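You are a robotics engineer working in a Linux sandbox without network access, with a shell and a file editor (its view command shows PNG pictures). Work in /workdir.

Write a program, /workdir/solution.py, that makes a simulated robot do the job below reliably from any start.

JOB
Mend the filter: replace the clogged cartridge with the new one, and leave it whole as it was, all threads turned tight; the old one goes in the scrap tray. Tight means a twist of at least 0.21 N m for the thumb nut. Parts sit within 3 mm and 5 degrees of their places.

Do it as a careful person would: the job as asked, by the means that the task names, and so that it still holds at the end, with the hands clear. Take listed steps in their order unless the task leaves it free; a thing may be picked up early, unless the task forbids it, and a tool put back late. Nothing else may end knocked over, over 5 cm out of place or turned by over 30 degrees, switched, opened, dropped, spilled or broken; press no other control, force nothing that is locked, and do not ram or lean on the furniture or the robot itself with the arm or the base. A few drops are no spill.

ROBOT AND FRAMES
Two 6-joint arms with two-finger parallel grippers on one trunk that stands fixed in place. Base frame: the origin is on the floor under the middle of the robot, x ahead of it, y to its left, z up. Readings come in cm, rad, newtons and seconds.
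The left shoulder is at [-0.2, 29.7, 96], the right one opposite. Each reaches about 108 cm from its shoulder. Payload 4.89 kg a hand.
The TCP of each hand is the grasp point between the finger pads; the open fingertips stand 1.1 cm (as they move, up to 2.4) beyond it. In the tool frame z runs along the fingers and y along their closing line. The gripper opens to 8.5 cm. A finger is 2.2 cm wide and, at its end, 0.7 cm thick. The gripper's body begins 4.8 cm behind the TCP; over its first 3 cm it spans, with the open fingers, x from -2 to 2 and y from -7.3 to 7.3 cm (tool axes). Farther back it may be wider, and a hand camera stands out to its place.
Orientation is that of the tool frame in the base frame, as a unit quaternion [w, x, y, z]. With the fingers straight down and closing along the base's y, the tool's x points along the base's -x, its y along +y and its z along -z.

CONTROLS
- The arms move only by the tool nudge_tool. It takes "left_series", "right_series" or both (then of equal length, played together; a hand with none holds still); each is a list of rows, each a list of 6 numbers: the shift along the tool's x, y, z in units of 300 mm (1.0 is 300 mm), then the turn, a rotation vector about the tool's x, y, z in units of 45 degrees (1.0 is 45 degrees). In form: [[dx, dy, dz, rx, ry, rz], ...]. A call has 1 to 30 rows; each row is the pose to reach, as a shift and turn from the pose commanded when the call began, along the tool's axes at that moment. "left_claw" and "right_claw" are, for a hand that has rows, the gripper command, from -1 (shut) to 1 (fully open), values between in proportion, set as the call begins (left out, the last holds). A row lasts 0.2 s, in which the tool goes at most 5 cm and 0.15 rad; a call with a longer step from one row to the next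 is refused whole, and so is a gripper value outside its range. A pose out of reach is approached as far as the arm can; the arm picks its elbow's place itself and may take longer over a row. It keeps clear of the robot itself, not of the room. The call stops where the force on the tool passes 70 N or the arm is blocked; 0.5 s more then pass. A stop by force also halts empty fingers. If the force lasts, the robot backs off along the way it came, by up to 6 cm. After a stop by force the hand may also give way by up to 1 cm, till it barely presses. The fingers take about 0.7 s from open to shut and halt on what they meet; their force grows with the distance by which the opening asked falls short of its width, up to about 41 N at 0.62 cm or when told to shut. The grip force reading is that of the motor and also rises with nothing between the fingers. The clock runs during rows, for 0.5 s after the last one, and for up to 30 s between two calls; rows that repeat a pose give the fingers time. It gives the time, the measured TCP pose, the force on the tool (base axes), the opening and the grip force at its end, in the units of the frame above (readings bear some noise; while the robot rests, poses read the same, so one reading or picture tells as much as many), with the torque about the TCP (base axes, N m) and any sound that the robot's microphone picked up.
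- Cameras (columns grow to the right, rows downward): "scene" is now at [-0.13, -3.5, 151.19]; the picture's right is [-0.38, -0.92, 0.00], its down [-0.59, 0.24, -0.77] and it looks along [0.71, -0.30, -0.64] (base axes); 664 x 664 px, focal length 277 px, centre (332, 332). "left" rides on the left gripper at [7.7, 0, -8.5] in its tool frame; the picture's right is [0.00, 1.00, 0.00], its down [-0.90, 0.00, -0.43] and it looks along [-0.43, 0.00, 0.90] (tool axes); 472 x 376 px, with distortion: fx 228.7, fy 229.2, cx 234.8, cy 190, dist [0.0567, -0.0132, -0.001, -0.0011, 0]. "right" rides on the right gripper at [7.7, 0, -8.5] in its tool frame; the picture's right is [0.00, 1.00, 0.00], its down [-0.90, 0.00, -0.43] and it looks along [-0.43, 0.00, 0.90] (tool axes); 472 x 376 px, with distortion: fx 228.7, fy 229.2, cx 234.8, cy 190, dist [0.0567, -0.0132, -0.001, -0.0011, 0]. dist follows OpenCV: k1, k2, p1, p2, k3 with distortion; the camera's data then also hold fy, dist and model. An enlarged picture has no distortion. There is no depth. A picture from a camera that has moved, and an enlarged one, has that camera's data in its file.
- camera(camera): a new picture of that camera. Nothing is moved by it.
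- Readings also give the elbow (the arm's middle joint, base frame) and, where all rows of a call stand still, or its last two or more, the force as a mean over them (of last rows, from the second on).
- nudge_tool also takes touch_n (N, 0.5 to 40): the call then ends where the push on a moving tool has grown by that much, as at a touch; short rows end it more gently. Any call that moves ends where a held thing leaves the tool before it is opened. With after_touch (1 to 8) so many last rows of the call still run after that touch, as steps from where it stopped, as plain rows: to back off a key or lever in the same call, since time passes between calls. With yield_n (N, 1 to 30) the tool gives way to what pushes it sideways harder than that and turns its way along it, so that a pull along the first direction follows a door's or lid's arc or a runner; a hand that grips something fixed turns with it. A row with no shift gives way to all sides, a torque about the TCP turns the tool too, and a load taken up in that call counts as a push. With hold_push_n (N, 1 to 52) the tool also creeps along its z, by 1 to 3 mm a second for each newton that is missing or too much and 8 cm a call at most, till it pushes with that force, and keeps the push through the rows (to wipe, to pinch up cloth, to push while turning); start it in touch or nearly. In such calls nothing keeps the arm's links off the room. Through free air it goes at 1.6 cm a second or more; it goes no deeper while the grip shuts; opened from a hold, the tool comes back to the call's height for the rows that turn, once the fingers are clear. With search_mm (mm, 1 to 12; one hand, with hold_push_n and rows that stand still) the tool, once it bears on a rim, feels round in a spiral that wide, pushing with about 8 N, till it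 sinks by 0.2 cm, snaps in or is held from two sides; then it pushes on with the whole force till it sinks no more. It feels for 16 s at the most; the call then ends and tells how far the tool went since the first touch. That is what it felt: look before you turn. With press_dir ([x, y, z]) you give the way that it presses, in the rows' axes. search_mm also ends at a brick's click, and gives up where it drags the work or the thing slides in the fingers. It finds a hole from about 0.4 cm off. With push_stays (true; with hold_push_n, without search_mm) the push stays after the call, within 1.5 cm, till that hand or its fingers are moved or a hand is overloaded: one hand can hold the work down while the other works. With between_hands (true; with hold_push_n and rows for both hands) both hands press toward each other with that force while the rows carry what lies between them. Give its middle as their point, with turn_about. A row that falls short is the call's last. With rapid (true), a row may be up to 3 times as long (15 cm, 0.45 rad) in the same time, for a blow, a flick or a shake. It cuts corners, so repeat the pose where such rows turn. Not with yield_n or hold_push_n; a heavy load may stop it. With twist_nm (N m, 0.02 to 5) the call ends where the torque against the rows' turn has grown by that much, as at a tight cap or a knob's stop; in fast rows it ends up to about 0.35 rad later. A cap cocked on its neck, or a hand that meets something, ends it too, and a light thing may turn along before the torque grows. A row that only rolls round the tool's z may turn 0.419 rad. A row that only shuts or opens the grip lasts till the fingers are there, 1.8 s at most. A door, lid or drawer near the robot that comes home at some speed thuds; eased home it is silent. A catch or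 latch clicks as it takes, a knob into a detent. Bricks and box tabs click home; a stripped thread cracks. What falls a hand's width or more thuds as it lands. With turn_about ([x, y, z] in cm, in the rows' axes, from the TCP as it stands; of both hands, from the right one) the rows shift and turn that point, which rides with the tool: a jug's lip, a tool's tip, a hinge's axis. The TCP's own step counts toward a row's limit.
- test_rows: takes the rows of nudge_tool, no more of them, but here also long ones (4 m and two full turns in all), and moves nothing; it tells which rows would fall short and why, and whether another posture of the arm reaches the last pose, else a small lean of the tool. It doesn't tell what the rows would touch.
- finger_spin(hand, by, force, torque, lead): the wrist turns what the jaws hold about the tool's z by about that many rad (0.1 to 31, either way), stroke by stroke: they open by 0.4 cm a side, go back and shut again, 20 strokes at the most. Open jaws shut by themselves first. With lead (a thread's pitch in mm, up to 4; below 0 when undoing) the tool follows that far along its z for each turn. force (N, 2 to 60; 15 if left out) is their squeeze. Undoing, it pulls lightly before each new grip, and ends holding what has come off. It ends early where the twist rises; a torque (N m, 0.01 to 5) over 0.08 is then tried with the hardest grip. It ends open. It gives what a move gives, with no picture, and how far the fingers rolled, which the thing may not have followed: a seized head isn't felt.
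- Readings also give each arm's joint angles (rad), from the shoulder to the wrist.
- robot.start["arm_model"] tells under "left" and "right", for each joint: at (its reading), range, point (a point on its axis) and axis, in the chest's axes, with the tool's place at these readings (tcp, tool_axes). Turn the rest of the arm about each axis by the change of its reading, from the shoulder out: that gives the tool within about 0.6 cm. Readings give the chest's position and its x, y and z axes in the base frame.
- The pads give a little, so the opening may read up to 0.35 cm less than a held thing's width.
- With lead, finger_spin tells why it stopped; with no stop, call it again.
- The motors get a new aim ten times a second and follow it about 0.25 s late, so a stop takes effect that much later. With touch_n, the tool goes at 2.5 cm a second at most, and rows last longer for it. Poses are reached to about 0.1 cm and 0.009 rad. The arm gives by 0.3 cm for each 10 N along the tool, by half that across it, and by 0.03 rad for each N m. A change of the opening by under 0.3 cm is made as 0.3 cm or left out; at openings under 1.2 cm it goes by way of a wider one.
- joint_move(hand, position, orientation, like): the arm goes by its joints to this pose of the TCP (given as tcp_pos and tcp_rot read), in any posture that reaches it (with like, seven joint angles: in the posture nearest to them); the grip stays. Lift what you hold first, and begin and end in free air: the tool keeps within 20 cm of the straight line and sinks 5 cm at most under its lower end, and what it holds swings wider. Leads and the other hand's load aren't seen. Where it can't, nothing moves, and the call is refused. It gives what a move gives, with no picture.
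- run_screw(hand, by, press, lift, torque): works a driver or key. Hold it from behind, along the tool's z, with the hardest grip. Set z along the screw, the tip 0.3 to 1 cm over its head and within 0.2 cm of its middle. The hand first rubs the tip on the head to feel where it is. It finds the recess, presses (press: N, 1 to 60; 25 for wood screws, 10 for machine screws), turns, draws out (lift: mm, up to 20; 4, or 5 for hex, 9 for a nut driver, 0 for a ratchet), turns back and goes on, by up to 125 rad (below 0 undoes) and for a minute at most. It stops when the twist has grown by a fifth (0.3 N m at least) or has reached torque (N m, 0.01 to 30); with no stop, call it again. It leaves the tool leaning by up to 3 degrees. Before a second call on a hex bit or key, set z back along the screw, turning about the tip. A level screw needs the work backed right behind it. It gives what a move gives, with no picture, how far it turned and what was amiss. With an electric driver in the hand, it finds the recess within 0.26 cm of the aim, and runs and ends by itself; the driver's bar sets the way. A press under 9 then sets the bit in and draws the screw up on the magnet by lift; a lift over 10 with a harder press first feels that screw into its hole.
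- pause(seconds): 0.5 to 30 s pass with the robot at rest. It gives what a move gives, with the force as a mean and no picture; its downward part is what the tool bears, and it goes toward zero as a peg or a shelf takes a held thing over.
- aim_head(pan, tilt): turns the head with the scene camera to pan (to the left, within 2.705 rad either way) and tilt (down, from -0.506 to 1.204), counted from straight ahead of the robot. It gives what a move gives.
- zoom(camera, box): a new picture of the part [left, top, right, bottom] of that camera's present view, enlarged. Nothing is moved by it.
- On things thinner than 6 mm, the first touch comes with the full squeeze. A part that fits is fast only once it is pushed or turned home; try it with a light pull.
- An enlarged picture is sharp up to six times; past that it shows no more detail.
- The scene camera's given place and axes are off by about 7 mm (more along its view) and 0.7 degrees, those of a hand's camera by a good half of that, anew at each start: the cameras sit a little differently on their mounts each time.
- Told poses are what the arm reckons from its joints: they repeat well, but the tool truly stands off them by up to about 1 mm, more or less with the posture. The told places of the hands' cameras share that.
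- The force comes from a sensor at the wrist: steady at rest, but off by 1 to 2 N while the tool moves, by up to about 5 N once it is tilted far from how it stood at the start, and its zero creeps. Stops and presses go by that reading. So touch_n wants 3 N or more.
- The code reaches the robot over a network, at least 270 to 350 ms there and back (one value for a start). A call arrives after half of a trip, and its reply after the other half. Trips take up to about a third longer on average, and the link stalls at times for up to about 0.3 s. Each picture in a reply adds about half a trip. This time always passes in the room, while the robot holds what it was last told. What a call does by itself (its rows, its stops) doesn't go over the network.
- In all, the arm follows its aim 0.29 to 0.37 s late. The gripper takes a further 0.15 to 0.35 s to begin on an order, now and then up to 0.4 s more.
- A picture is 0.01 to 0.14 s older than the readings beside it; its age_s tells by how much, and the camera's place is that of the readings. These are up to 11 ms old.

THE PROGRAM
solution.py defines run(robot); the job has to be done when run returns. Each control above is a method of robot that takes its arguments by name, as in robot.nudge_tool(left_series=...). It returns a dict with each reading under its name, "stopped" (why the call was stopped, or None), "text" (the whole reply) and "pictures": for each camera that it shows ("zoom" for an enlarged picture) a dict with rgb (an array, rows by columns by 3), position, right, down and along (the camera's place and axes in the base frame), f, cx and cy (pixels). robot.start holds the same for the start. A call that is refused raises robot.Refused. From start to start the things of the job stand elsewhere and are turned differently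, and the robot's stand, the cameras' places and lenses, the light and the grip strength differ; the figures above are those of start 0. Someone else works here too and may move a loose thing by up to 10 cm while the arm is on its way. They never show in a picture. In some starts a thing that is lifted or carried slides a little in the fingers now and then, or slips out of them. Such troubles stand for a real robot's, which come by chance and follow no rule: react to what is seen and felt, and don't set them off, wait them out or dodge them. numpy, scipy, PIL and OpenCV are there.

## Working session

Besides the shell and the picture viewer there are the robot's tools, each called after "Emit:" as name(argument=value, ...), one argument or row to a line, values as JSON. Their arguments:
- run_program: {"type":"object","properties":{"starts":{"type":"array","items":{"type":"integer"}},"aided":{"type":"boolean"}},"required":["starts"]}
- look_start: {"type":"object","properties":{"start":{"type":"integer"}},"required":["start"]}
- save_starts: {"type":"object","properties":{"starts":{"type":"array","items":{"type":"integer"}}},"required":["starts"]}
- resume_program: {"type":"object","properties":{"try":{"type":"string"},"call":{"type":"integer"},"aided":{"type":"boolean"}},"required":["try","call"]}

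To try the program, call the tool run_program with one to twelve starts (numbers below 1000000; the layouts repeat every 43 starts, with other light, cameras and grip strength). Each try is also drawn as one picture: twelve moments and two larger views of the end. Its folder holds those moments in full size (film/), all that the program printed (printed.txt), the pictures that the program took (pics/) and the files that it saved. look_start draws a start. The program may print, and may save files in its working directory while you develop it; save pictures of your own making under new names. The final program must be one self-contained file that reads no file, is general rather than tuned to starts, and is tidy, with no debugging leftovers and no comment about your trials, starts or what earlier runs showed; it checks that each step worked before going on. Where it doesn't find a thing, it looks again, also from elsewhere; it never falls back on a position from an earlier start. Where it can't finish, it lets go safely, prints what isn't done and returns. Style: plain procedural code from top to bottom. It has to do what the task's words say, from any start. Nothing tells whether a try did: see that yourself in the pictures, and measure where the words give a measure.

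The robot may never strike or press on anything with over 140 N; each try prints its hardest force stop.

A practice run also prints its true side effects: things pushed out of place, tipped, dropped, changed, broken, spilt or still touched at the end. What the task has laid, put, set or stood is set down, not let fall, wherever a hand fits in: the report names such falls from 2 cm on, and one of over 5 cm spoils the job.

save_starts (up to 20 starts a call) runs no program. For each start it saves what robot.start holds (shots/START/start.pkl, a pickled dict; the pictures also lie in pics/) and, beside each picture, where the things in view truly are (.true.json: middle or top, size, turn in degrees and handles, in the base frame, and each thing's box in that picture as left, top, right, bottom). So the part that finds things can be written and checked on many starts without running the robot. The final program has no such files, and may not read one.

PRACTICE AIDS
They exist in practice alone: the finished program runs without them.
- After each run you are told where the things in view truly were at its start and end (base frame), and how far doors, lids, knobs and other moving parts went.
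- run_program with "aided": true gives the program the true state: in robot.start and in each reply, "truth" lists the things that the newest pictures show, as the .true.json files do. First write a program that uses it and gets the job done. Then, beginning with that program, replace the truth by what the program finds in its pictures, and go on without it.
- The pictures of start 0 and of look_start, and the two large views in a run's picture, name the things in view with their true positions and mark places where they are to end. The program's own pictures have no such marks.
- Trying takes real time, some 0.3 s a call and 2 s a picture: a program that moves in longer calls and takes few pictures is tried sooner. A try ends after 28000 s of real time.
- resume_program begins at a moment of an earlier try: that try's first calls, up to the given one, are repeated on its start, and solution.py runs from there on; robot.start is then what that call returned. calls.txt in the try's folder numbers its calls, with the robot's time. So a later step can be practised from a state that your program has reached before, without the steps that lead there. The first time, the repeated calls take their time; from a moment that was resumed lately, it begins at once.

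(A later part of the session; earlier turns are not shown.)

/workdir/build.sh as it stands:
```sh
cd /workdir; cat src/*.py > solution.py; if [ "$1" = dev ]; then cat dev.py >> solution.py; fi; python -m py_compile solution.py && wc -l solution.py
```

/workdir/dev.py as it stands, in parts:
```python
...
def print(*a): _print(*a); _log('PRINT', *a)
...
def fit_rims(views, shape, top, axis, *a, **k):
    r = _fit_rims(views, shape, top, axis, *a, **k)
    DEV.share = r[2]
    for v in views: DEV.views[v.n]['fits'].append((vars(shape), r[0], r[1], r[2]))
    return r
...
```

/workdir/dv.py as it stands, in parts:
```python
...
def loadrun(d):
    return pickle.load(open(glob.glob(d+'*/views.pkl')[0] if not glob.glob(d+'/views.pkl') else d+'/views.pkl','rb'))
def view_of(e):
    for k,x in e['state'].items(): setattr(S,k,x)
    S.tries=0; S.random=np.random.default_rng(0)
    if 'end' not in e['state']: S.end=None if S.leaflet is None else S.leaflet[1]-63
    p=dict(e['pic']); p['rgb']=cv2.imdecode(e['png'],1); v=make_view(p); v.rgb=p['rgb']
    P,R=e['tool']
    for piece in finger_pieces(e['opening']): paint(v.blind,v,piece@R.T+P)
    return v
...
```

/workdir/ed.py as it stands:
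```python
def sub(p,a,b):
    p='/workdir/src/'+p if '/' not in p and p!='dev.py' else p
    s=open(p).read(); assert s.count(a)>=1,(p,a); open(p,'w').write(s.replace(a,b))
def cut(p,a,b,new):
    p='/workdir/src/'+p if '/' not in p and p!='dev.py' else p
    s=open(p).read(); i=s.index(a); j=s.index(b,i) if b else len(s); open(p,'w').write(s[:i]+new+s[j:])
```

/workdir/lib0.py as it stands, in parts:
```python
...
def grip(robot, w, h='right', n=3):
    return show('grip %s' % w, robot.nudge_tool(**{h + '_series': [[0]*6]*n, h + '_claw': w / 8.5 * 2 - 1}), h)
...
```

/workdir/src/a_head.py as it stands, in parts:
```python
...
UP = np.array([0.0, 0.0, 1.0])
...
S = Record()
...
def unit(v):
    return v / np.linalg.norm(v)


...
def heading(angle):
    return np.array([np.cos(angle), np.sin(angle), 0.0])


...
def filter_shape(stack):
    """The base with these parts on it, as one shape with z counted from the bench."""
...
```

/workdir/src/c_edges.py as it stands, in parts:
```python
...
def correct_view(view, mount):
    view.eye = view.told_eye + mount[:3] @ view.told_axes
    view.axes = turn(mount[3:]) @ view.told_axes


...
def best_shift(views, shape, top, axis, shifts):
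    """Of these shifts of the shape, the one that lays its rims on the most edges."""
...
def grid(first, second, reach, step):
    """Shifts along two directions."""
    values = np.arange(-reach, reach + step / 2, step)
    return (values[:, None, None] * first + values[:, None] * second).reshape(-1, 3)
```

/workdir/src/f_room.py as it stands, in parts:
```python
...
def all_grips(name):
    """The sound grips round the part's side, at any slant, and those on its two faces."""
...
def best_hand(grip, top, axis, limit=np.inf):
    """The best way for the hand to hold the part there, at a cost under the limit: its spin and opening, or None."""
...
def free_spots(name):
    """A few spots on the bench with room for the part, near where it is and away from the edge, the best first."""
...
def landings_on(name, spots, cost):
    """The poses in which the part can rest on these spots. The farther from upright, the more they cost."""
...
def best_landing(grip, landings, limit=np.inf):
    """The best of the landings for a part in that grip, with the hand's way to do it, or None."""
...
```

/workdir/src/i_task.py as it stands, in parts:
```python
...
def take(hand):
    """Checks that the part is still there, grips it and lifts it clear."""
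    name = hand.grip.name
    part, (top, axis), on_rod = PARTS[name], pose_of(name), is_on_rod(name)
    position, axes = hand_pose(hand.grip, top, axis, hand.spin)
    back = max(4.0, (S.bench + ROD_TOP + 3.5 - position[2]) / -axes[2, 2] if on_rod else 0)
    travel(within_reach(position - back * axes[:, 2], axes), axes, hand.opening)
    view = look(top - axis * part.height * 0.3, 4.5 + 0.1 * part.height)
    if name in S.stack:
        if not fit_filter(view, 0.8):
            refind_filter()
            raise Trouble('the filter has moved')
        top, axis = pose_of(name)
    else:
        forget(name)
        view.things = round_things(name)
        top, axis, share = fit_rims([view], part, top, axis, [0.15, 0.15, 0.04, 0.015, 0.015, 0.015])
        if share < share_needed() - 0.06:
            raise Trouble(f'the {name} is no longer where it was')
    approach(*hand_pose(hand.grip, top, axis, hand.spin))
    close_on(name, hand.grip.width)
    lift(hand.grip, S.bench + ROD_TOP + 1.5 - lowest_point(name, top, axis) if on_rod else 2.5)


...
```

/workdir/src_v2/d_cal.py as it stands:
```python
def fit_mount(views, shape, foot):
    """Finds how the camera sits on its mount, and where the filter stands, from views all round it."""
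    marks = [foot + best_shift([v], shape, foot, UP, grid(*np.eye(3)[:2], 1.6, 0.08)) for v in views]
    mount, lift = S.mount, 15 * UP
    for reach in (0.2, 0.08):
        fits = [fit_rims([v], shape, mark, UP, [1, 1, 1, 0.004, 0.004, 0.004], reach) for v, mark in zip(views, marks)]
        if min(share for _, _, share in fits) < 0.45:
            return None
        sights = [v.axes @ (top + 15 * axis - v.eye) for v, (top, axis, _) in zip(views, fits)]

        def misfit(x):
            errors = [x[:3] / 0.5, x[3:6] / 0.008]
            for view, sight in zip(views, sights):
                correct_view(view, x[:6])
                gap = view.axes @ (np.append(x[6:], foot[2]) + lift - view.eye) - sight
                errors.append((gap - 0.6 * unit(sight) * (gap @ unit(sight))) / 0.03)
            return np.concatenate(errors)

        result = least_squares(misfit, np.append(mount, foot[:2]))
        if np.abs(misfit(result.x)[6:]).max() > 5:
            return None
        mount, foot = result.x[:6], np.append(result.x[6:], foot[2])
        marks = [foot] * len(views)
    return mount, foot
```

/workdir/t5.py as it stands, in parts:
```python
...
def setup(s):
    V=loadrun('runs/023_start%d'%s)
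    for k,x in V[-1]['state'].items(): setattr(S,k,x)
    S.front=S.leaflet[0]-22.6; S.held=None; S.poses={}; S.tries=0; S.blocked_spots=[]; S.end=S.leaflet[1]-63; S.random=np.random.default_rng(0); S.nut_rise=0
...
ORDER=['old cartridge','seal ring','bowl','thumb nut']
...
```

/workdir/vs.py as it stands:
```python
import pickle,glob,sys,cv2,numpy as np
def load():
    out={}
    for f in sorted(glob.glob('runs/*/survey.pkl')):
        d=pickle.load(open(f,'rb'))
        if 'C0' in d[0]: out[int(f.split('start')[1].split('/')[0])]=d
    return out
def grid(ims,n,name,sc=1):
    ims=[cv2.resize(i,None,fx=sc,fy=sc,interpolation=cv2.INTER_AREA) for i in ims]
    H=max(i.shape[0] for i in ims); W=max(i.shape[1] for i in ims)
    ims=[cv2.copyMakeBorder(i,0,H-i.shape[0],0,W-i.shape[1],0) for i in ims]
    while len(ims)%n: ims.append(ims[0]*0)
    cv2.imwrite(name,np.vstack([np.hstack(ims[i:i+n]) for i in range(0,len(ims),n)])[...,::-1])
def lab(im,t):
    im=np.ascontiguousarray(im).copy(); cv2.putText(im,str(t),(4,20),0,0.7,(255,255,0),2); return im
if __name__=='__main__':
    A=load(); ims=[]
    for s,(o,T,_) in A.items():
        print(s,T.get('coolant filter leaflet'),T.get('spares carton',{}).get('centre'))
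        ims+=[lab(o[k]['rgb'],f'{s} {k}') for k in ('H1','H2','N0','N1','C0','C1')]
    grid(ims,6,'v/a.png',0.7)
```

```bash
cd /workdir && head -20 runs/027_start108/log.txt | cut -c1-250; echo; grep -A45 "> final_twist" runs/027_start102/log.txt | cut -c1-200 | head -60; cat dv.py
```

```text
   6.6  > survey
  15.9   > calibrate
  40.9    = fit_mount None 0.6s
  40.9  PRINT Trouble: the pictures of the filter disagree; trying again.
  40.9  > back_off
  43.7  > survey
  54.2   > calibrate
  79.2    = fit_mount ([ 0.06 -0.14  1.12 -0.   -0.01  0.01],[ 77.66 -22.83  74.  ]) 0.6s
  89.5    send 22 {'touch_n': 3.5} [ 77.67 -22.86  92.28] F [0.  0.  1.3] Tz 0.01 w 0.0 ['stopped in row 12 the force on the tool changed by as much a']
  91.2    = fit_mount ([ 0.06 -0.13  1.1  -0.   -0.01  0.01],[ 77.66 -22.83  74.03]) 1.0s
  91.2   = fit_box brass [77.02 11.72  2.05] 0.1s
  91.2   = fit_box green [ 79.   -49.07  -0.28] 0.1s
  91.2  > stand_ready new cartridge
  91.2   > locate new cartridge
 103.4    > search new cartridge (view18,view19,view20)
 103.4     > look_closely new cartridge [ 73.9  -40.1   76.53]
 111.7      part views [21, 22, 23] new cartridge [ 73.77 -40.78  77.85] [-0.16  0.24  0.96] [0.71 0.71] true [73.8, -40.7, 77.8] tilt 17
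 111.7     = look_closely ([ 73.23 -40.    81.01],[-0.16  0.24  0.96]) 0.5s
 111.7    = search ([ 73.23 -40.    81.01],[-0.16  0.24  0.96]) 0.6s
 111.7  > unscrew

 625.6   > final_twist
 639.7   = final_twist 0.44 0.0s
 648.3   = seat_error thumb nut 0.06 0.1s
 648.3   PRINT The thumb nut is tight at 0.44 N m.
 648.3  PRINT The filter is mended.
 648.3  > withdraw
 648.3   > back_off
 653.2  state {'bench': '74.04', 'front': '70.75', 'end': '-83.91', 'leaflet': '[ 94.12 -22.93   0.05]', 'tray': '[85.33 11.96  1.71]', 'board': '[ 83.62 -47.51   2.94]', 'base_yaw': '-1.48', 'mount':
# draw dev views: python dv.py run_folder out n1 n2 ...
import sys; from off import *
import __main__; __main__.Record=Record
def loadrun(d):
    return pickle.load(open(glob.glob(d+'*/views.pkl')[0] if not glob.glob(d+'/views.pkl') else d+'/views.pkl','rb'))
def view_of(e):
    for k,x in e['state'].items(): setattr(S,k,x)
    S.tries=0; S.random=np.random.default_rng(0)
    if 'end' not in e['state']: S.end=None if S.leaflet is None else S.leaflet[1]-63
    p=dict(e['pic']); p['rgb']=cv2.imdecode(e['png'],1); v=make_view(p); v.rgb=p['rgb']
    P,R=e['tool']
    for piece in finger_pieces(e['opening']): paint(v.blind,v,piece@R.T+P)
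    return v
if __name__=='__main__':
    V=loadrun(sys.argv[1]); ims=[]
    for n in sys.argv[3:]:
        e=V[int(n)]; v=view_of(e); im=v.rgb.copy()
        cs=cv2.findContours(v.blind,cv2.RETR_LIST,cv2.CHAIN_APPROX_NONE)[0]; cv2.drawContours(im,cs,-1,(255,0,255),1)
        if e['fits']:
            sh,t,a,s=max(e['fits'],key=lambda f:f[3]); draw(v,Record(**sh),t,a,1,im)
            cv2.putText(im,'%.2f'%s,(5,45),0,.7,(255,255,0),2)
        cv2.putText(im,'%s t%.0f'%(n,e['clock']),(5,20),0,.7,(255,255,0),2)
        ims.append(cv2.resize(im,(560,int(560*im.shape[0]/im.shape[1])),interpolation=cv2.INTER_AREA)[:446])
    h=max(i.shape[0] for i in ims); ims=[np.pad(i,((0,h-i.shape[0]),(0,0),(0,0))) for i in ims]
    c=min(len(ims),3 if len(ims)!=4 else 2)
    while len(ims)%c: ims.append(0*ims[0])
    cv2.imwrite(sys.argv[2],np.vstack([np.hstack(ims[i:i+c]) for i in range(0,len(ims),c)])[...,::-1])
```

```bash
cd /workdir && for s in 100 103 109 111; do echo "== $s"; grep -n -E "part views|take|no longer|set_down|hold view|send.*touch" runs/027_start$s/log.txt | grep -v "^$" | cut -c1-200 | sed -E 's/\{grip=\{name=/{/; s/ +/ /g' | grep -E "part views|no longer" ; done; python - <<'E'
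import sys; sys.argv=['x']
from dv import *
for s in (100,103,109,111):
    V=loadrun('runs/027_start%d'%s)
    for i,e in enumerate(V):
        if len(e['fits'])==1 and e['fits'][0][3]<0.5: print(s,i,e['clock'],np.round(e['fits'][0][1],2),round(e['fits'][0][3],2),{k:t['centre'] for k,t in e['truth'].items()})
E
```

```text
== 100
12: 73.3 part views [12, 13, 14] new cartridge [ 74.86 -55.56 76.39] [0.75 0.66 0. ] [0.65 0.65 0.65 0.65] true [74.9, -55.6, 76.3] tilt 90
105: 376.2 part views [34, 35, 36] old cartridge [83.65 9.06 77.7 ] [-0.01 -0. 1. ] [0.64 0.64] 
111: 381.6 PRINT Trouble: the new cartridge is no longer where it was; trying again.
118: 398.3 part views [39, 40, 41] new cartridge [ 82.86 -59.49 77.29] [0. 0. 1.] [0.66 0.66] 
142: 444.6 PRINT Trouble: the seal ring is no longer where it was; trying again.
149: 460.8 part views [49, 50, 51] seal ring [ 75.46 -29.28 74.72] [-0.02 0. 1. ] [0.6 0.6 0.6 0.6 0.6] true [75.5, -29.3, 74.7] tilt 0
== 103
12: 72.5 part views [12, 13, 14] new cartridge [ 84.28 -55.93 77.87] [-0.06 -0.27 0.96] [0.73 0.73] true [84.2, -56.0, 77.8] tilt 16
92: 353.5 part views [31, 32, 33] old cartridge [81.6 8.41 77.75] [-0. -0. 1.] [0.71 0.7 ] true [81.5, 8.3, 77.7] tilt 0
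98: 358.8 PRINT Trouble: the new cartridge is no longer where it was; trying again.
105: 375.1 part views [36, 37, 38] new cartridge [ 78.2 -57.65 77.39] [-0. -0.01 1. ] [0.74 0.73] true [78.2, -57.7, 77.3] tilt 0
== 109
12: 76.9 part views [12, 13, 14] new cartridge [ 77.6 -36.4 76.44] [0.08 1. 0. ] [0.7 0.7] true [77.6, -36.4, 76.3] tilt 90
107: 390.9 part views [34, 35, 36] old cartridge [79.27 16.39 77.78] [-0.01 -0.01 1. ] [0.67 0.66] true [79.3, 16.4, 77.7] tilt 0
127: 423.9 part views [39, 40, 41] new cartridge [ 83.46 -32.36 77.35] [-0. -0. 1.] [0.66 0.66] true [83.5, -32.4, 77.3] tilt 180
133: 436.3 part views [43, 44, 45] thumb nut [ 80.35 -24.94 74.96] [-0.01 0. 1. ] [0.71 0.71 0.71 0.71 0.71] true [80.3, -25.0, 74.9] tilt 0
157: 483.4 PRINT Trouble: the seal ring is no longer where it was; trying again.
166: 503.0 part views [54, 55, 56] seal ring [86.1 -1.66 74.77] [-0.01 -0.01 1. ] [0.68 0.68 0.68 0.68 0.68] true [86.1, -1.7, 74.7] tilt 0
226: 624.9 part views [69, 70, 71] thumb nut [ 90.96 -43.6 74.99] [-0.02 0.02 -1. ] [0.67 0.67 0.64 0.63 0.59] true [90.9, -43.6, 74.9] tilt 180
249: 661.8 part views [75, 76, 77] thumb nut [ 86.96 -35.53 74.97] [-0.01 -0. -1. ] [0.69 0.69 0.64 0.63 0.62] true [87.0, -35.6, 74.9] tilt 180
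269: 709.1 part views [82, 83, 84] thumb nut [ 84.43 -25.96 75.65] [-0.19 0.98 -0. ] [0.61 0.61 0.61 0.61 0.61] true [84.4, -26.0, 75.5] tilt 90
288: 758.1 part views [89, 90, 91] thumb nut [ 83.53 -27.59 75.65] [-0.98 -0.19 -0.01] [0.68 0.68 0.32 0.32 0.29] true [83.5, -27.6, 75.6] tilt 90
311: 799.6 part views [96, 97, 98] thumb nut [ 82.05 -28.62 74.99] [0.01 0.01 1. ] [0.68 0.68 0.68 0.68 0.68] true [82.1, -28.7, 74.9] tilt 0
== 111
12: 73.4 part views [12, 13, 14] new cartridge [ 83.79 -57.58 77.88] [-0.11 -0.25 0.96] [0.69 0.69] true [83.8, -57.5, 77.8] tilt 16
94: 347.4 part views [31, 32, 33] old cartridge [89.46 11.06 77.74] [-0.01 -0. 1. ] [0.67 0.67] true [89.4, 11.1, 77.7] tilt 0
138: 433.6 PRINT Trouble: the bowl is no longer where it was; trying again.
145: 449.5 part views [46, 47, 48] bowl [ 90.92 -75.64 79.14] [-0. -0. 1.] [0.71 0.71 0.37 0.36] true [90.9, -75.6, 79.0] tilt 0
100 37 381.6 [ 83.07 -59.58  80.58] 0.29 {}
100 47 444.6 [ 77.49 -37.93  75.39] 0.06 {'filter base': [81.9, -20.9, 81.7], 'new cartridge': [82.0, -20.8, 81.3], 'seal ring': [75.5, -29.3, 74.7], 'filter bowl': [81.5, -5.8, 79.0], 'thumb nut': [85.5, -34.8, 74.9], 'clogged cartridge': [83.6, 9.1, 77.7], 'cartridge board': [85.7, -47.4, 75.0], 'coolant filter leaflet': [102.7, -12.9, 87.3], 'plate board': [97.0, -62.7, 51.1]}
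103 34 358.8 [ 83.87 -56.96  81.04] 0.06 {'filter base': [83.6, -19.9, 81.7], 'new cartridge': [78.2, -57.7, 77.3], 'seal ring': [83.3, -66.7, 74.7], 'filter bowl': [81.2, -5.8, 79.0], 'thumb nut': [84.2, -34.6, 74.9], 'clogged cartridge': [81.5, 8.3, 77.7], 'cartridge board': [84.1, -48.0, 75.0], 'plate board': [97.0, -67.7, 51.1], 'coolant filter leaflet': [103.4, -22.7, 87.3]}
109 51 483.4 [77.41  2.1  75.45] 0.01 {'filter base': [82.4, -11.9, 81.7], 'new cartridge': [82.4, -12.0, 81.3], 'seal ring': [86.1, -1.7, 74.7], 'filter bowl': [83.4, -60.0, 79.0], 'thumb nut': [80.3, -25.0, 74.9], 'clogged cartridge': [79.3, 16.4, 77.7], 'scrap tray': [79.0, 16.4, 75.7], 'coolant filter leaflet': [101.9, -24.1, 87.3], 'punch board': [97.0, -8.8, 53.2]}
111 44 433.6 [ 85.42 -68.8   84.19] 0.03 {'filter base': [88.2, -34.3, 81.7], 'new cartridge': [88.2, -34.3, 81.3], 'seal ring': [88.2, -34.3, 85.3], 'filter bowl': [90.9, -75.6, 79.0], 'thumb nut': [86.3, -18.9, 74.9], 'clogged cartridge': [89.4, 11.1, 77.7], 'cartridge board': [90.7, -50.8, 75.0], 'punch plate': [94.8, -67.7, 52.8], 'plate board': [102.0, -67.7, 51.1]}
```

```bash
cd /workdir && python dv.py runs/027_start100 v/a.png 37 38 39 40 41 42 && python dv.py runs/027_start108 v/b.png 3 4 5 6 7 8; sed -n 8,40p runs/027_start100/log.txt | cut -c1-220
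```

```text
  52.4  > stand_ready new cartridge
  52.4   > locate new cartridge
  64.3    > search new cartridge (view9,view10,view11)
  64.3     > look_closely new cartridge [ 74.99 -55.76  76.49]
  73.3      part views [12, 13, 14] new cartridge [ 74.86 -55.56  76.39] [0.75 0.66 0.  ] [0.65 0.65 0.65 0.65] true [74.9, -55.6, 76.3] tilt 90
  73.3     = look_closely ([ 77.33 -53.38  76.4 ],[0.75 0.66 0.  ]) 0.8s
  73.3    = search ([ 77.33 -53.38  76.4 ],[0.75 0.66 0.  ]) 0.9s
  73.3   > transfer new cartridge [45]
  73.3    = plan_transfer new cartridge {grip={name=new cartridge top=[-0.61  0.    0.78] axis=[-0.77  0.   -0.64] width=4.80} spin=-3.14 opening=7.00 cost=0.50} 0.7s
  73.3    > take {grip={name=new cartridge top=[-0.61  0.    0.78] axis=[-0.77  0.   -0.64] width=4.80} spin=-3.14 opening=7.00 cost=0.50}
  81.7     send 10 {'touch_n': 6} [ 77.79 -53.05  78.01] F [-0.07 -0.13  1.8 ] Tz 0.0 w 7.06 
  83.5     send 4 {'touch_n': 6} [ 77.36 -53.35  77.3 ] F [-0.47 -0.07  1.58] Tz -0.01 w 7.06 
  86.2     > lift {name=new cartridge top=[-0.61  0.    0.78] axis=[-0.77  0.   -0.64] width=4.80} 2.50
  88.7      send 8 {'touch_n': 12} [ 77.36 -53.36  79.8 ] F [-0.28 -0.28  0.5 ] Tz -0.04 w 4.64 
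  88.7    > set_down [45]
  88.7     hold view16 new cartridge [-0.68  0.    0.9 ] d [-0.07  0.    0.13] tilt [-44.31   0.14] d0.7 share 0.61 w 4.64 [ 74.84 -55.57  78.68] true [74.9, -55.6, 78.8] tilt 90
  88.7     carry [ 82.5  -59.28  83.14] [ 0.67 -0.39 -0.63]
  93.8     hold view17 new cartridge [-0.97  0.02  1.13] d [-0.29  0.01  0.22] tilt [-42.12  -0.06] d3.4 share 0.62 w 4.64 [ 84.01 -60.12  79.9 ] true [83.5, -59.8, 79.8] tilt 180
  96.8     send 7 {'touch_n': 4} [ 82.16 -59.11  81.42] F [ 1.78  1.12 -1.24] Tz -0.14 w 4.64 
  99.3     send 16 {'touch_n': 3.5} [ 82.16 -59.1   80.78] F [1.7 1.3 0. ] Tz -0.15 w 4.64 ['stopped in row 9 the force on the tool changed by as much as']
 105.1  > unscrew
 108.5   filter view18 True [ 81.86 -20.84  73.99] d [-0.02  0.01] share 0.70 
 115.4   send 12 {'touch_n': 6} [ 81.8  -20.84  91.62] F [ 0.06 -0.3   0.68] Tz 0.02 w 5.04 
 117.2   send 4 {'touch_n': 6} [ 81.92 -20.86  90.83] F [-0.02 -0.09  0.47] Tz 0.01 w 5.04 
 206.1   > lift {name=thumb nut top=[0.  0.  0.9] axis=[ 0.  0. -1.] width=3.20} 2.00
 208.6    send 7 {'touch_n': 12} [ 81.9  -20.86  93.9 ] F [ 0.   -0.02 -0.53] Tz -0.02 w 3.2 
 208.6  > stand_ready thumb nut
 208.6   > transfer thumb nut [33]
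 208.6    > set_down [33]
 208.6     hold view19 thumb nut [-0.11  0.02  1.03] d [-0.11  0.02  0.13] tilt [ 1.83 -0.02] d1.8 share 0.85 w 3.20 [ 81.76 -20.84  91.97] 
 208.6     carry [ 84.82 -32.5   93.9 ] [-0.  0. -1.]
 211.7     carry [ 84.82 -32.5   79.32] [-0.  0. -1.]
 214.3     carry [ 85.41 -34.87  79.32] [-0.03 -0.   -1.  ]
```

View /workdir/v/a.png

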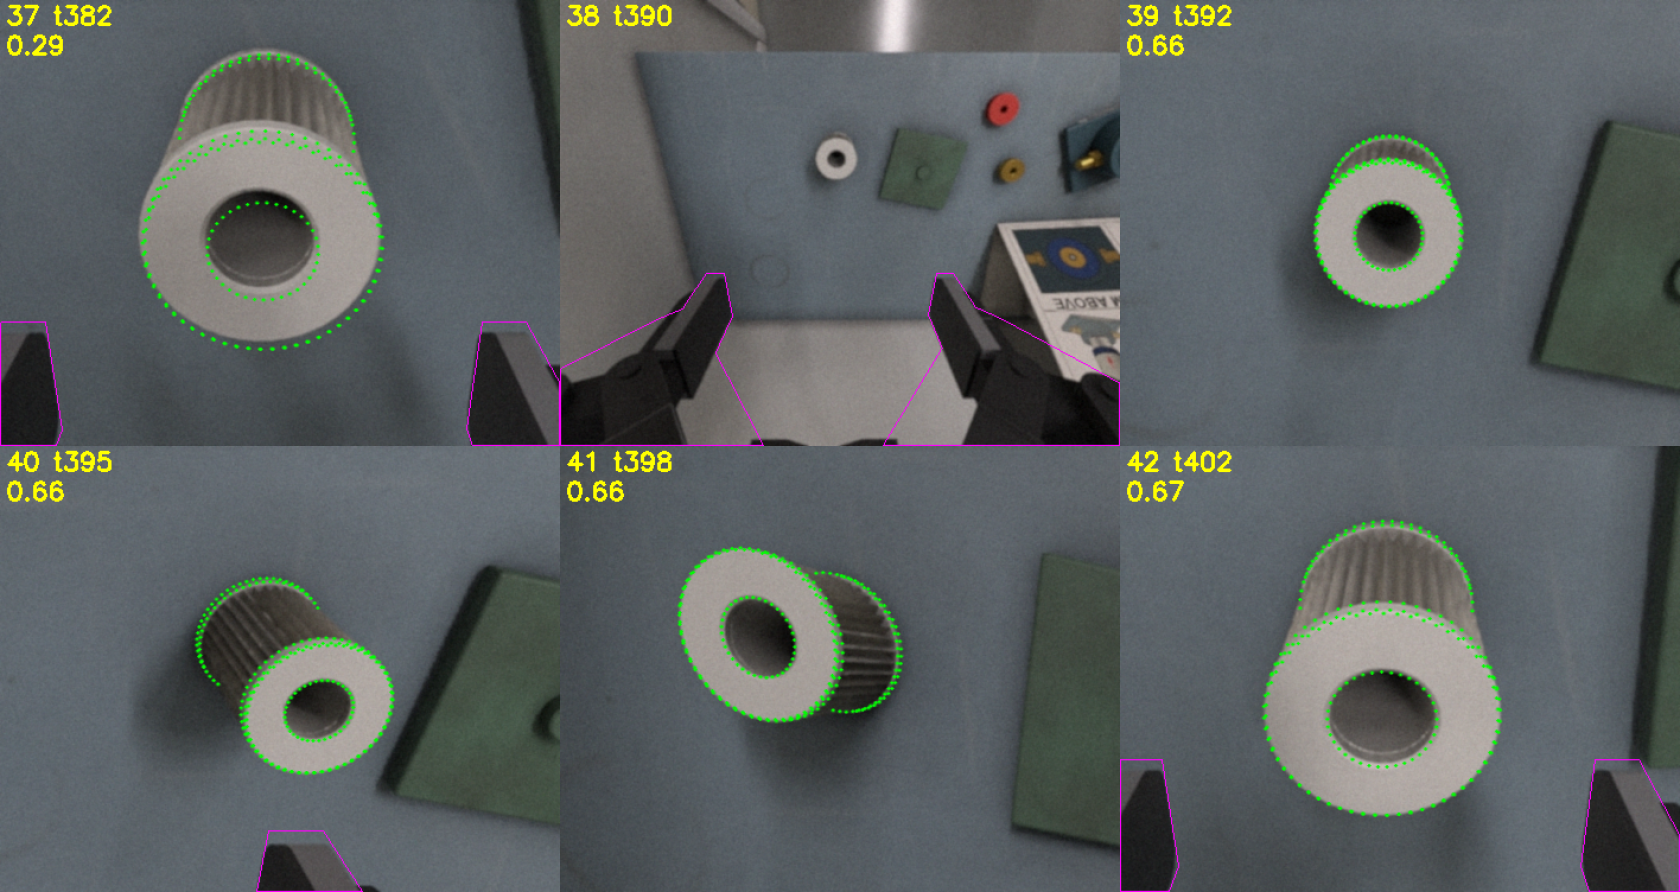

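View /workdir/v/b.png

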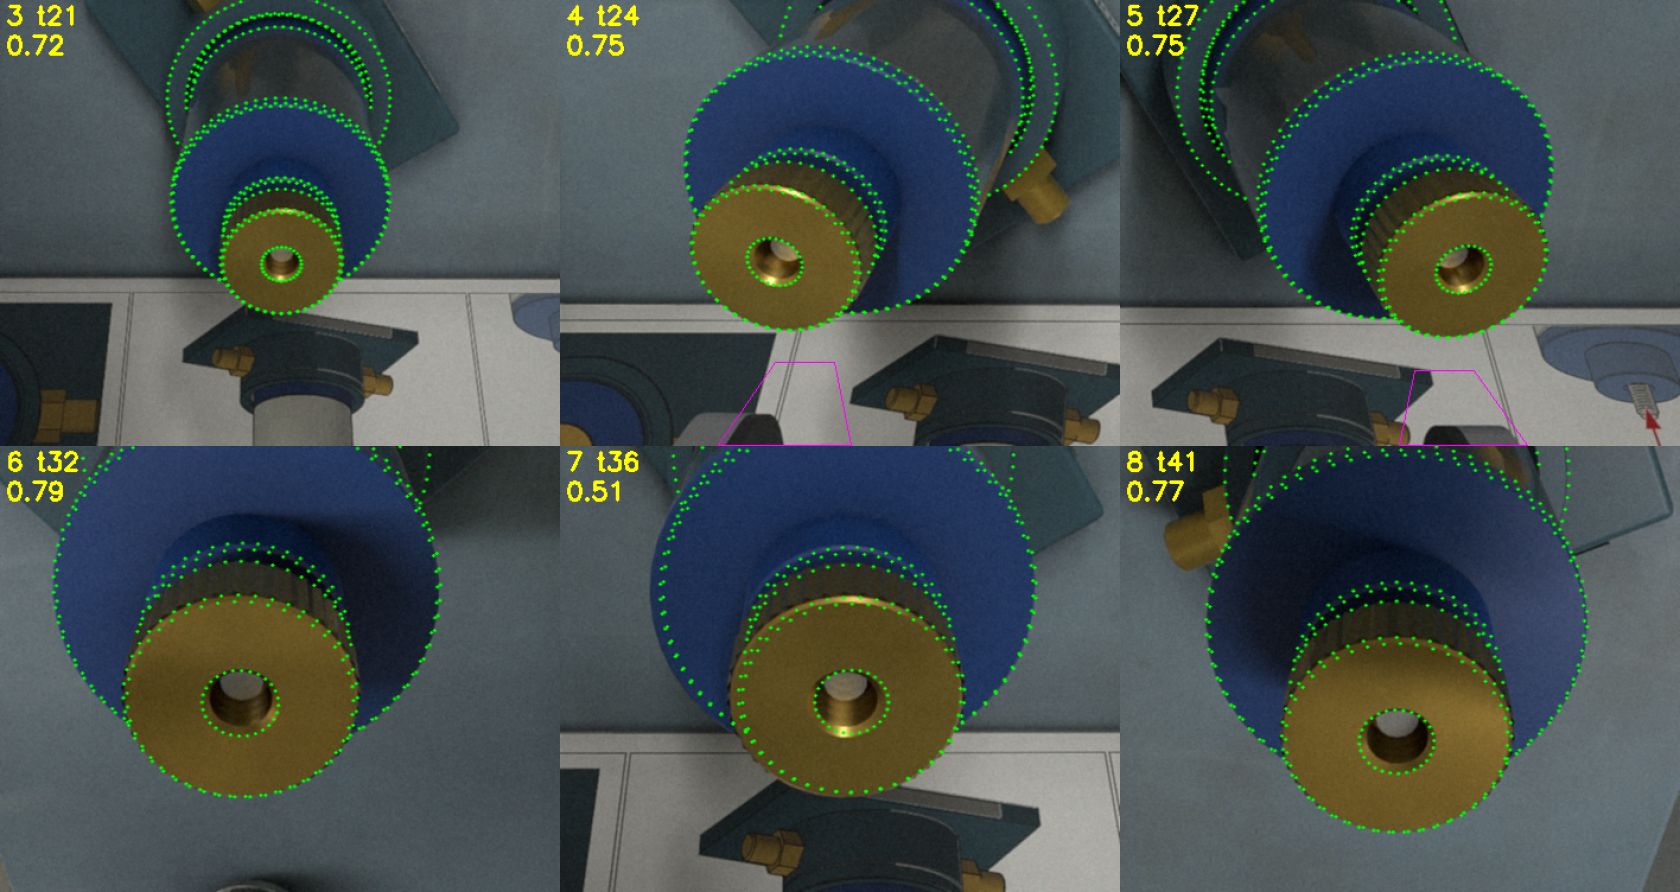

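```bash
cd /workdir && cat ed.py off.py t5.py
```

```text
def sub(p,a,b):
    p='/workdir/src/'+p if '/' not in p and p!='dev.py' else p
    s=open(p).read(); assert s.count(a)>=1,(p,a); open(p,'w').write(s.replace(a,b))
def cut(p,a,b,new):
    p='/workdir/src/'+p if '/' not in p and p!='dev.py' else p
    s=open(p).read(); i=s.index(a); j=s.index(b,i) if b else len(s); open(p,'w').write(s[:i]+new+s[j:])
# offline helpers
import glob,pickle,cv2,numpy as np,json,types,sys
M=types.ModuleType('M')
exec(''.join(open(f).read() for f in sorted(glob.glob('/workdir/src/*.py'))),M.__dict__)
globals().update({k:v for k,v in M.__dict__.items() if not k.startswith('__')})
from vs import load, lab
from vs import grid as mont
np.set_printoptions(precision=2,suppress=True,linewidth=200)
S.mount=np.zeros(6); S.bench=74.0
def und(p):
    if 'dist' not in p: return p
    K=np.array([[p['f'],0,p['cx']],[0,p['fy'],p['cy']],[0,0,1]]); K2=K.copy(); K2[1,1]=p['f']
    q=dict(p); q['rgb']=cv2.undistort(p['rgb'],K,np.array(p['dist']),None,K2); del q['dist']; return q
def mk(p):
    d='dist' in p
    p=und(p); v=make_view(p); v.rgb=p['rgb']
    if d: v.blind[cv2.dilate((p['rgb'].max(2)==0).astype(np.uint8),np.ones((9,9)))>0]=1
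    return v
def file_view(f):
    p=json.load(open(f+'.json')); p['rgb']=cv2.imread(f+'.png')[...,::-1].copy(); return mk(p)
def draw(v,shape,top,axis,sc=2,im=None,col=(0,255,0)):
    if im is None: im=cv2.resize(v.rgb,None,fx=sc,fy=sc,interpolation=cv2.INTER_CUBIC)
    for u in project(v,visible_rims(v,shape,top,axis)[0]):
        cv2.circle(im,tuple(int(round(((x+.5)*sc-.5)*16)) for x in u),14,col,-1,cv2.LINE_AA,4)
    return im
def rimres(v,shape,top,axis,acc):
    # radial residual of each rim, near and far side
    for r,z in shape.rims:
        sh=Record(solids=shape.solids,rims=[(r,z)])
        p,t=visible_rims(v,sh,top,axis)
        if len(p)<3: continue
        u,n=image_normals(v,p,t); sc=v.f/np.median((p-v.eye)@v.axes[2])
        o,st=nearest_edges(v,u,n,max(0.05*sc,1.5))
        rad=np.cross(t,axis)
        dr=np.sum((project(v,p+.01*rad)-u)*n,1)/.01; dz=np.sum((project(v,p+.01*axis)-u)*n,1)/.01
        side=np.sum(rad*unit(v.eye-top-axis*((v.eye-top)@axis)),1)
        for i in range(len(p)): acc.setdefault((r,round(z,2)),[]).append((o[i]/dr[i],st[i],side[i],dz[i]/dr[i]))
def report(acc):
    for k,a in acc.items():
        a=np.array(a); s='%-14s n%5d '%(k,len(a))
        for nm,m in (('near',a[:,2]>.5),('side',abs(a[:,2])<=.5),('far',a[:,2]<-.5)):
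            g=m&(a[:,1]>.3)
            s+='| %s '%nm+('%3d%% %+.3f(%.3f) dz%+.1f'%(100*g.sum()/m.sum(),np.median(a[g,0]),np.median(abs(a[g,0]-np.median(a[g,0]))),np.median(a[g,3])) if g.sum()>2 else ' '*24)
        print(s)
def scan(items,r=None,z=None,rng=None,sector='near'):
    # mean edge strength along a path in the profile plane
    out=[]
    for v,top,axis in items:
        e=unit(v.eye-top-axis*((v.eye-top)@axis)); s=np.cross(axis,e)
        angs={'near':np.linspace(-.6,.6,25),'side':np.r_[np.linspace(1.3,1.9,12),-np.linspace(1.3,1.9,12)],'far':np.linspace(2.5,3.8,25)}[sector]
        d=np.cos(angs)[:,None]*e+np.sin(angs)[:,None]*s
        R=rng if r is None else np.full(len(rng),r); Z=rng if z is None else np.full(len(rng),z)
        P=top+d[:,None]*R[:,None]+Z[:,None]*axis
        t=sample(v.tones,project(v,P))
        out.append(np.linalg.norm(np.diff(t,axis=1),axis=2).mean(0))
    g=np.mean(out,0); mid=(rng[1:]+rng[:-1])/2
    print(sector,'r',r,'z',z,[(round(float(mid[i]),2),round(float(g[i])*100,1)) for i in range(1,len(g)-1) if g[i]>g[i-1] and g[i]>=g[i+1] and g[i]>1.3*np.median(g)])
def reset():
    S.mount=np.zeros(6); S.bench=74.0; S.foot=S.front=S.leaflet=S.tray=S.board=None; S.stack=['old cartridge','seal ring','bowl','thumb nut']
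reset()
def fingers(v,P,R=DOWN,w=8.5):
    for sg in (1,-1):
        pts=np.array([[x,sg*y,z] for x in (-1.3,1.3) for y,z in ((w/2-.1,1.2),(w/2+.9,1.2),(w/2-.1,-3),(w/2+1.8,-1.5))]+[[x,sg*y,z] for x in (-2,2) for y,z in ((w/2+3,-3),(7.3,-6),(1,-6))])
        paint(v.blind,v,pts@R.T+P)
    return v
# offline coverage of the regrasp planner
import sys,time; from dv import *
rng=np.random.default_rng(int(sys.argv[2]) if len(sys.argv)>2 else 0)
def setup(s):
    V=loadrun('runs/023_start%d'%s)
    for k,x in V[-1]['state'].items(): setattr(S,k,x)
    S.front=S.leaflet[0]-22.6; S.held=None; S.poses={}; S.tries=0; S.blocked_spots=[]; S.end=S.leaflet[1]-63; S.random=np.random.default_rng(0); S.nut_rise=0
_s=lambda a:np.array2string(a[:2],precision=0)
ORDER=['old cartridge','seal ring','bowl','thumb nut']
def drop(name):
    part=PARTS[name]
    while 1:
        k=rng.random()
        axis=heading(rng.uniform(0,7)) if k<(.3 if part.height<3 else .9) else UP*rng.choice([1,-1] if name!='bowl' else [1])
        c=S.foot+[rng.uniform(-12,12),rng.uniform(-16,16),0]
        top=c+axis*part.height/2; top=top+(S.bench-lowest_point(name,top,axis))*UP
        pts=placed(np.vstack([outline(part)]+[circle(r,(l+h)/2,24) for r,l,h in part.solids]),top,axis)
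        if distances(pts+.02*UP,name)[0].min()<0:
            for dz in (1.1,1.2):
                if distances(pts+(dz+.02)*UP,name)[0].min()>=0 and distances((c+(dz+.02)*UP)[None],name)[0][0]<.1: pts=pts+dz*UP; top=top+dz*UP; break
            else: continue
        if distances(pts,name)[1].min()<-.25 or c[0]<S.front+1: continue
        return right_way_up(name,top,axis)
if __name__=='__main__':
  for name in sys.argv[1].split(','):
    res=[]; t0=time.time()
    for it in range(int(sys.argv[3])):
        s=rng.choice([1,2,3,4,5,6,7,8,9,10,13,42]); setup(s)
        S.stack=ORDER[:ORDER.index(name)] if name in ORDER else []
        S.poses[name]=p0=drop(name); seq=[]
        for n in range(5):
            top,axis=S.poses[name]
            if axis[2]>.9 and best_hand(straight_grip(name),top,axis): break
            L=landings_on(name,free_spots(name),0); h=plan_transfer(name,L)
            if h is None:
                t1=time.time(); pl=plan_push(name)
                if pl is None: n=9; break
                S.poses[name]=(top+pl[2]*.8,axis); seq.append(('push',_s(pl[2]),'lean %.0f'%np.degrees(np.arccos(-pl[1][2,2])),'%.1fs'%(time.time()-t1))); continue
            l=best_landing(h.grip,L); S.poses[name]=right_way_up(name,l.top,l.axis); seq.append((round(np.degrees(np.arctan2(h.grip.axis[0],-h.grip.axis[2]))) if abs(h.grip.axis[1])<.5 else 'E',round(float(h.cost),1),round(float(l.cost),1)))
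        res.append(n)
        if n>=4 or any(x[0]=='push' for x in seq): print(name,s,'rel',p0[0]-S.foot,p0[1],'leaf %.1f'%(S.leaflet[0]-S.foot[0]),n,seq)
    print(name,np.bincount(res),'%.1fs each'%((time.time()-t0)/len(res)),len(all_grips(name)))
```

```bash
cd /workdir && cat > /tmp/g.py <<'E'
import sys; sys.path.insert(0,'/workdir'); sys.argv=['x','0']
from t5 import *
setup(6); name='thumb nut'; S.stack=ORDER[:3]
print(S.foot,S.front,S.leaflet,S.shoulder,S.tray,S.board)
for c in ([70,-45],[68,-10],[74,-60]):
  for ang in (0,90,135,180):
    axis=heading(np.radians(ang)); top=np.array([*c,S.bench+1.6])+axis*.9
    S.poses[name]=(top,axis)
    hands=[h for h in (best_hand(g,top,axis) for g in all_grips(name)) if h]
    L=landings_on(name,free_spots(name),0)
    out=[]
    for h in hands:
        l=best_landing(h.grip,L)
        out.append((round(np.degrees(np.arctan2(h.grip.axis[0],-h.grip.axis[2]))) if abs(h.grip.axis[1])<.5 else 'E',round(float(h.cost),1),l and round(float(l.cost),1)))
    print(c,ang,free_spots(name),sorted(out,key=lambda o:o[1]+(o[2] or 99))[:5])
E
python /tmp/g.py; python t5.py "thumb nut" 1 40
```

```text
[ 71.75 -13.26  74.07] 61.64640003129599 [ 84.25 -11.55  -0.02] [  6.   -41.99  96.  ] [73.41  9.81  1.64] [ 69.2  -49.12   1.48]
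[70, -45] 0 [array([ 74.25, -37.55,  74.07]), array([ 81.25, -49.55,  74.07]), array([ 86.25, -41.55,  74.07])] []
[70, -45] 90 [array([ 74.25, -37.55,  74.07]), array([ 82.25, -44.55,  74.07]), array([ 81.25, -53.55,  74.07])] [(50, 2.8, 1.5), (60, 2.0, 2.5), (-60, 2.0, 12.5), (-50, 2.8, 12.9)]
[70, -45] 135 [array([ 74.25, -37.55,  74.07]), array([ 82.25, -44.55,  74.07]), array([ 81.25, -53.55,  74.07])] []
[70, -45] 180 [array([ 74.25, -37.55,  74.07]), array([ 81.25, -49.55,  74.07]), array([ 74.25, -28.55,  74.07])] []
[68, -10] 0 [array([ 74.25, -28.55,  74.07]), array([77.25, -3.55, 74.07]), array([ 75.25, -37.55,  74.07])] []
[68, -10] 90 [array([ 74.25, -28.55,  74.07]), array([77.25, -3.55, 74.07]), array([ 75.25, -37.55,  74.07])] []
[68, -10] 135 [array([ 74.25, -28.55,  74.07]), array([77.25, -3.55, 74.07]), array([ 75.25, -37.55,  74.07])] []
[68, -10] 180 [array([ 74.25, -28.55,  74.07]), array([ 75.25, -37.55,  74.07]), array([77.25, -3.55, 74.07])] []
[74, -60] 0 [array([ 80.25, -57.55,  74.07]), array([ 81.25, -48.55,  74.07]), array([ 89.25, -43.55,  74.07])] [(50, 2.3, 1.8), (60, 1.8, 2.9), (90, 0.5, 10.0), (90, 0.5, 10.0), (90, 0.5, 10.0)]
[74, -60] 90 [array([ 80.25, -57.55,  74.07]), array([ 81.25, -48.55,  74.07]), array([ 75.25, -37.55,  74.07])] [(-40, 2.3, 1.3), (50, 2.6, 1.8), (60, 1.5, 2.9), (90, 0.2, 10.0), (90, 0.2, 10.0)]
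[74, -60] 135 [array([ 80.25, -57.55,  74.07]), array([ 81.25, -48.55,  74.07]), array([ 75.25, -37.55,  74.07])] [(-40, 2.5, 1.3), (50, 2.4, 1.8), (60, 1.3, 2.9), (90, 0.1, 10.0), (90, 0.1, 10.0)]
[74, -60] 180 [array([ 80.25, -57.55,  74.07]), array([ 81.25, -48.55,  74.07]), array([ 75.25, -37.55,  74.07])] [(50, 1.8, 1.8), (-40, 2.4, 1.3), (-30, 3.2, 0.8), (60, 1.3, 2.9), (90, 0.1, 10.0)]
thumb nut 3 rel [ 6.92 -6.3   1.8 ] [0. 0. 1.] leaf 8.2 2 [('push', '[-0. -6.]', 'lean 46', '1.6s'), (-10, 1.9, 0.1)]
thumb nut 13 rel [6.57 0.94 0.  ] [-0. -0. -1.] leaf 10.1 9 []
thumb nut [ 8 10 13  8  0  0  0  0  0  1] 1.9s each 141
```

```bash
cd /workdir && python - <<'E'
from ed import *
cut('d_cal.py','def fit_mount',None,'''def fit_mount(views, shape, foot):
    """Finds how the camera sits on its mount, and where the filter stands, from views all round it."""
    marks = [foot + best_shift([view], shape, foot, UP, grid(*np.eye(3)[:2], 1.6, 0.08)) for view in views]
    mount, slack = S.mount, [1, 1, 1, 0.004, 0.004, 0.004]
    for reach in (0.25, 0.15, 0.08):
        fits = [fit_rims([view], shape, mark, UP, slack, reach) for view, mark in zip(views, marks)]
        sights = [view.axes @ (top + 15 * axis - view.eye) for view, (top, axis, _) in zip(views, fits)]

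        def misfit(x):
            errors = [x[:3] / 0.5, x[3:6] / 0.008]
            for view, sight in zip(views, sights):
                correct_view(view, x[:6])
                gap = view.axes @ (np.append(x[6:], foot[2] + 15) - view.eye) - sight
                errors.append((gap - 0.6 * unit(sight) * (gap @ unit(sight))) / 0.03)
            return np.concatenate(errors)

        result = least_squares(misfit, np.append(mount, foot[:2]), loss='soft_l1', f_scale=2.5)
        worst = np.abs(misfit(result.x)[6:]).max()
        mount, foot = result.x[:6], np.append(result.x[6:], foot[2])
        marks = [foot] * len(views)
    return (mount, foot) if worst < 5 and min(share for _, _, share in fits) > 0.45 else None


''')
sub('i_task.py','''        top, axis, share = fit_rims([view], part, top, axis, [0.15, 0.15, 0.04, 0.015, 0.015, 0.015])
''','''        guesses = top, top + best_shift([view], part, top, axis, grid(*np.eye(3)[:2], 0.8, 0.08))
        fits = [fit_rims([view], part, guess, axis, [0.15, 0.15, 0.04, 0.015, 0.015, 0.015]) for guess in guesses]
        top, axis, share = max(fits, key=lambda fit: fit[2])
''')
E
cat > /tmp/g.py <<'E'
import sys; sys.path.insert(0,'/workdir'); sys.argv=['x','0']
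from dv import *
import re
for d in sorted(glob.glob('runs/02[37]_start*')):
    V=loadrun(d); vs=[view_of(V[i]) for i in range(3,9)]
    final=V[-1]['state']['mount']
    f=V[3]['state']['foot']
    shape=filter_shape(S.stack)
    guess = f + best_shift([vs[0]], shape, f, UP, grid(*np.eye(3)[:2], 3, 0.08)); guess[2]=V[-1]['state']['bench']
    r=fit_mount(vs,shape,guess)
    print(d, r and np.round((r[0]-final)*[1,1,1,57,57,57],3), final[:3])
E
python /tmp/g.py
```

```text
runs/023_start1 [-0.    0.   -0.01 -0.01 -0.    0.  ] [ 0.01 -0.41 -0.56]
runs/023_start10 [-0.    0.   -0.   -0.01 -0.    0.  ] [ 0.04  0.1  -0.19]
runs/023_start13 [-0.    0.   -0.   -0.01 -0.    0.  ] [ 0.18  0.35 -0.66]
runs/023_start2 [ 0.  0. -0. -0.  0.  0.] [ 0.04 -0.3  -1.09]
runs/023_start3 [ 0.  0. -0. -0. -0.  0.] [ 0.02 -0.11 -0.39]
runs/023_start4 [ 0.   -0.   -0.01 -0.    0.    0.  ] [-0.05 -0.49 -0.54]
runs/023_start42 [ 0.    0.   -0.   -0.01  0.   -0.  ] [ 0.08 -0.21 -0.09]
runs/023_start5 [ 0.    0.   -0.   -0.01  0.    0.  ] [ 0.01  0.32 -0.63]
runs/023_start6 [-0.    0.   -0.   -0.01 -0.    0.  ] [-0.2   0.11 -0.7 ]
runs/023_start7 [ 0.    0.   -0.   -0.01  0.    0.  ] [-0.05 -0.27 -0.45]
runs/023_start8 [ 0.    0.   -0.   -0.01  0.    0.  ] [ 0.22  0.69 -0.5 ]
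runs/023_start9 [ 0.    0.   -0.   -0.01  0.01 -0.  ] [-0.19 -0.1   0.09]
runs/027_start100 [ 0.  0. -0. -0.  0. -0.] [ 0.27 -0.01  0.14]
runs/027_start101 [-0. -0.  0.  0. -0.  0.] [-0.45  0.13  0.69]
runs/027_start102 [ 0.  0.  0. -0.  0.  0.] [-0.02  0.59 -0.5 ]
runs/027_start103 [-0.  0.  0. -0. -0.  0.] [0.06 0.06 0.11]
runs/027_start104 [-0.  0. -0. -0. -0. -0.] [-0.07 -0.07  0.16]
runs/027_start105 [-0. -0.  0.  0. -0.  0.] [-0.45 -0.28 -0.12]
runs/027_start106 [-0. -0. -0.  0. -0. -0.] [-0.16 -0.16 -0.59]
runs/027_start107 [-0.    0.    0.   -0.   -0.01 -0.  ] [-0.12 -0.02  0.25]
runs/027_start108 [ 0.02 -0.05  0.02  0.12  0.03 -0.09] [ 0.06 -0.13  1.1 ]
runs/027_start109 [ 0. -0. -0.  0.  0. -0.] [ 0.09 -0.22 -0.64]
runs/027_start110 [-0.   -0.    0.    0.   -0.   -0.01] [0.14 0.25 0.07]
runs/027_start111 [-0.  0.  0. -0. -0.  0.] [-0.02  0.02  0.82]
```

```bash
cd /workdir && sh build.sh dev
```

```text
1722 solution.py
```

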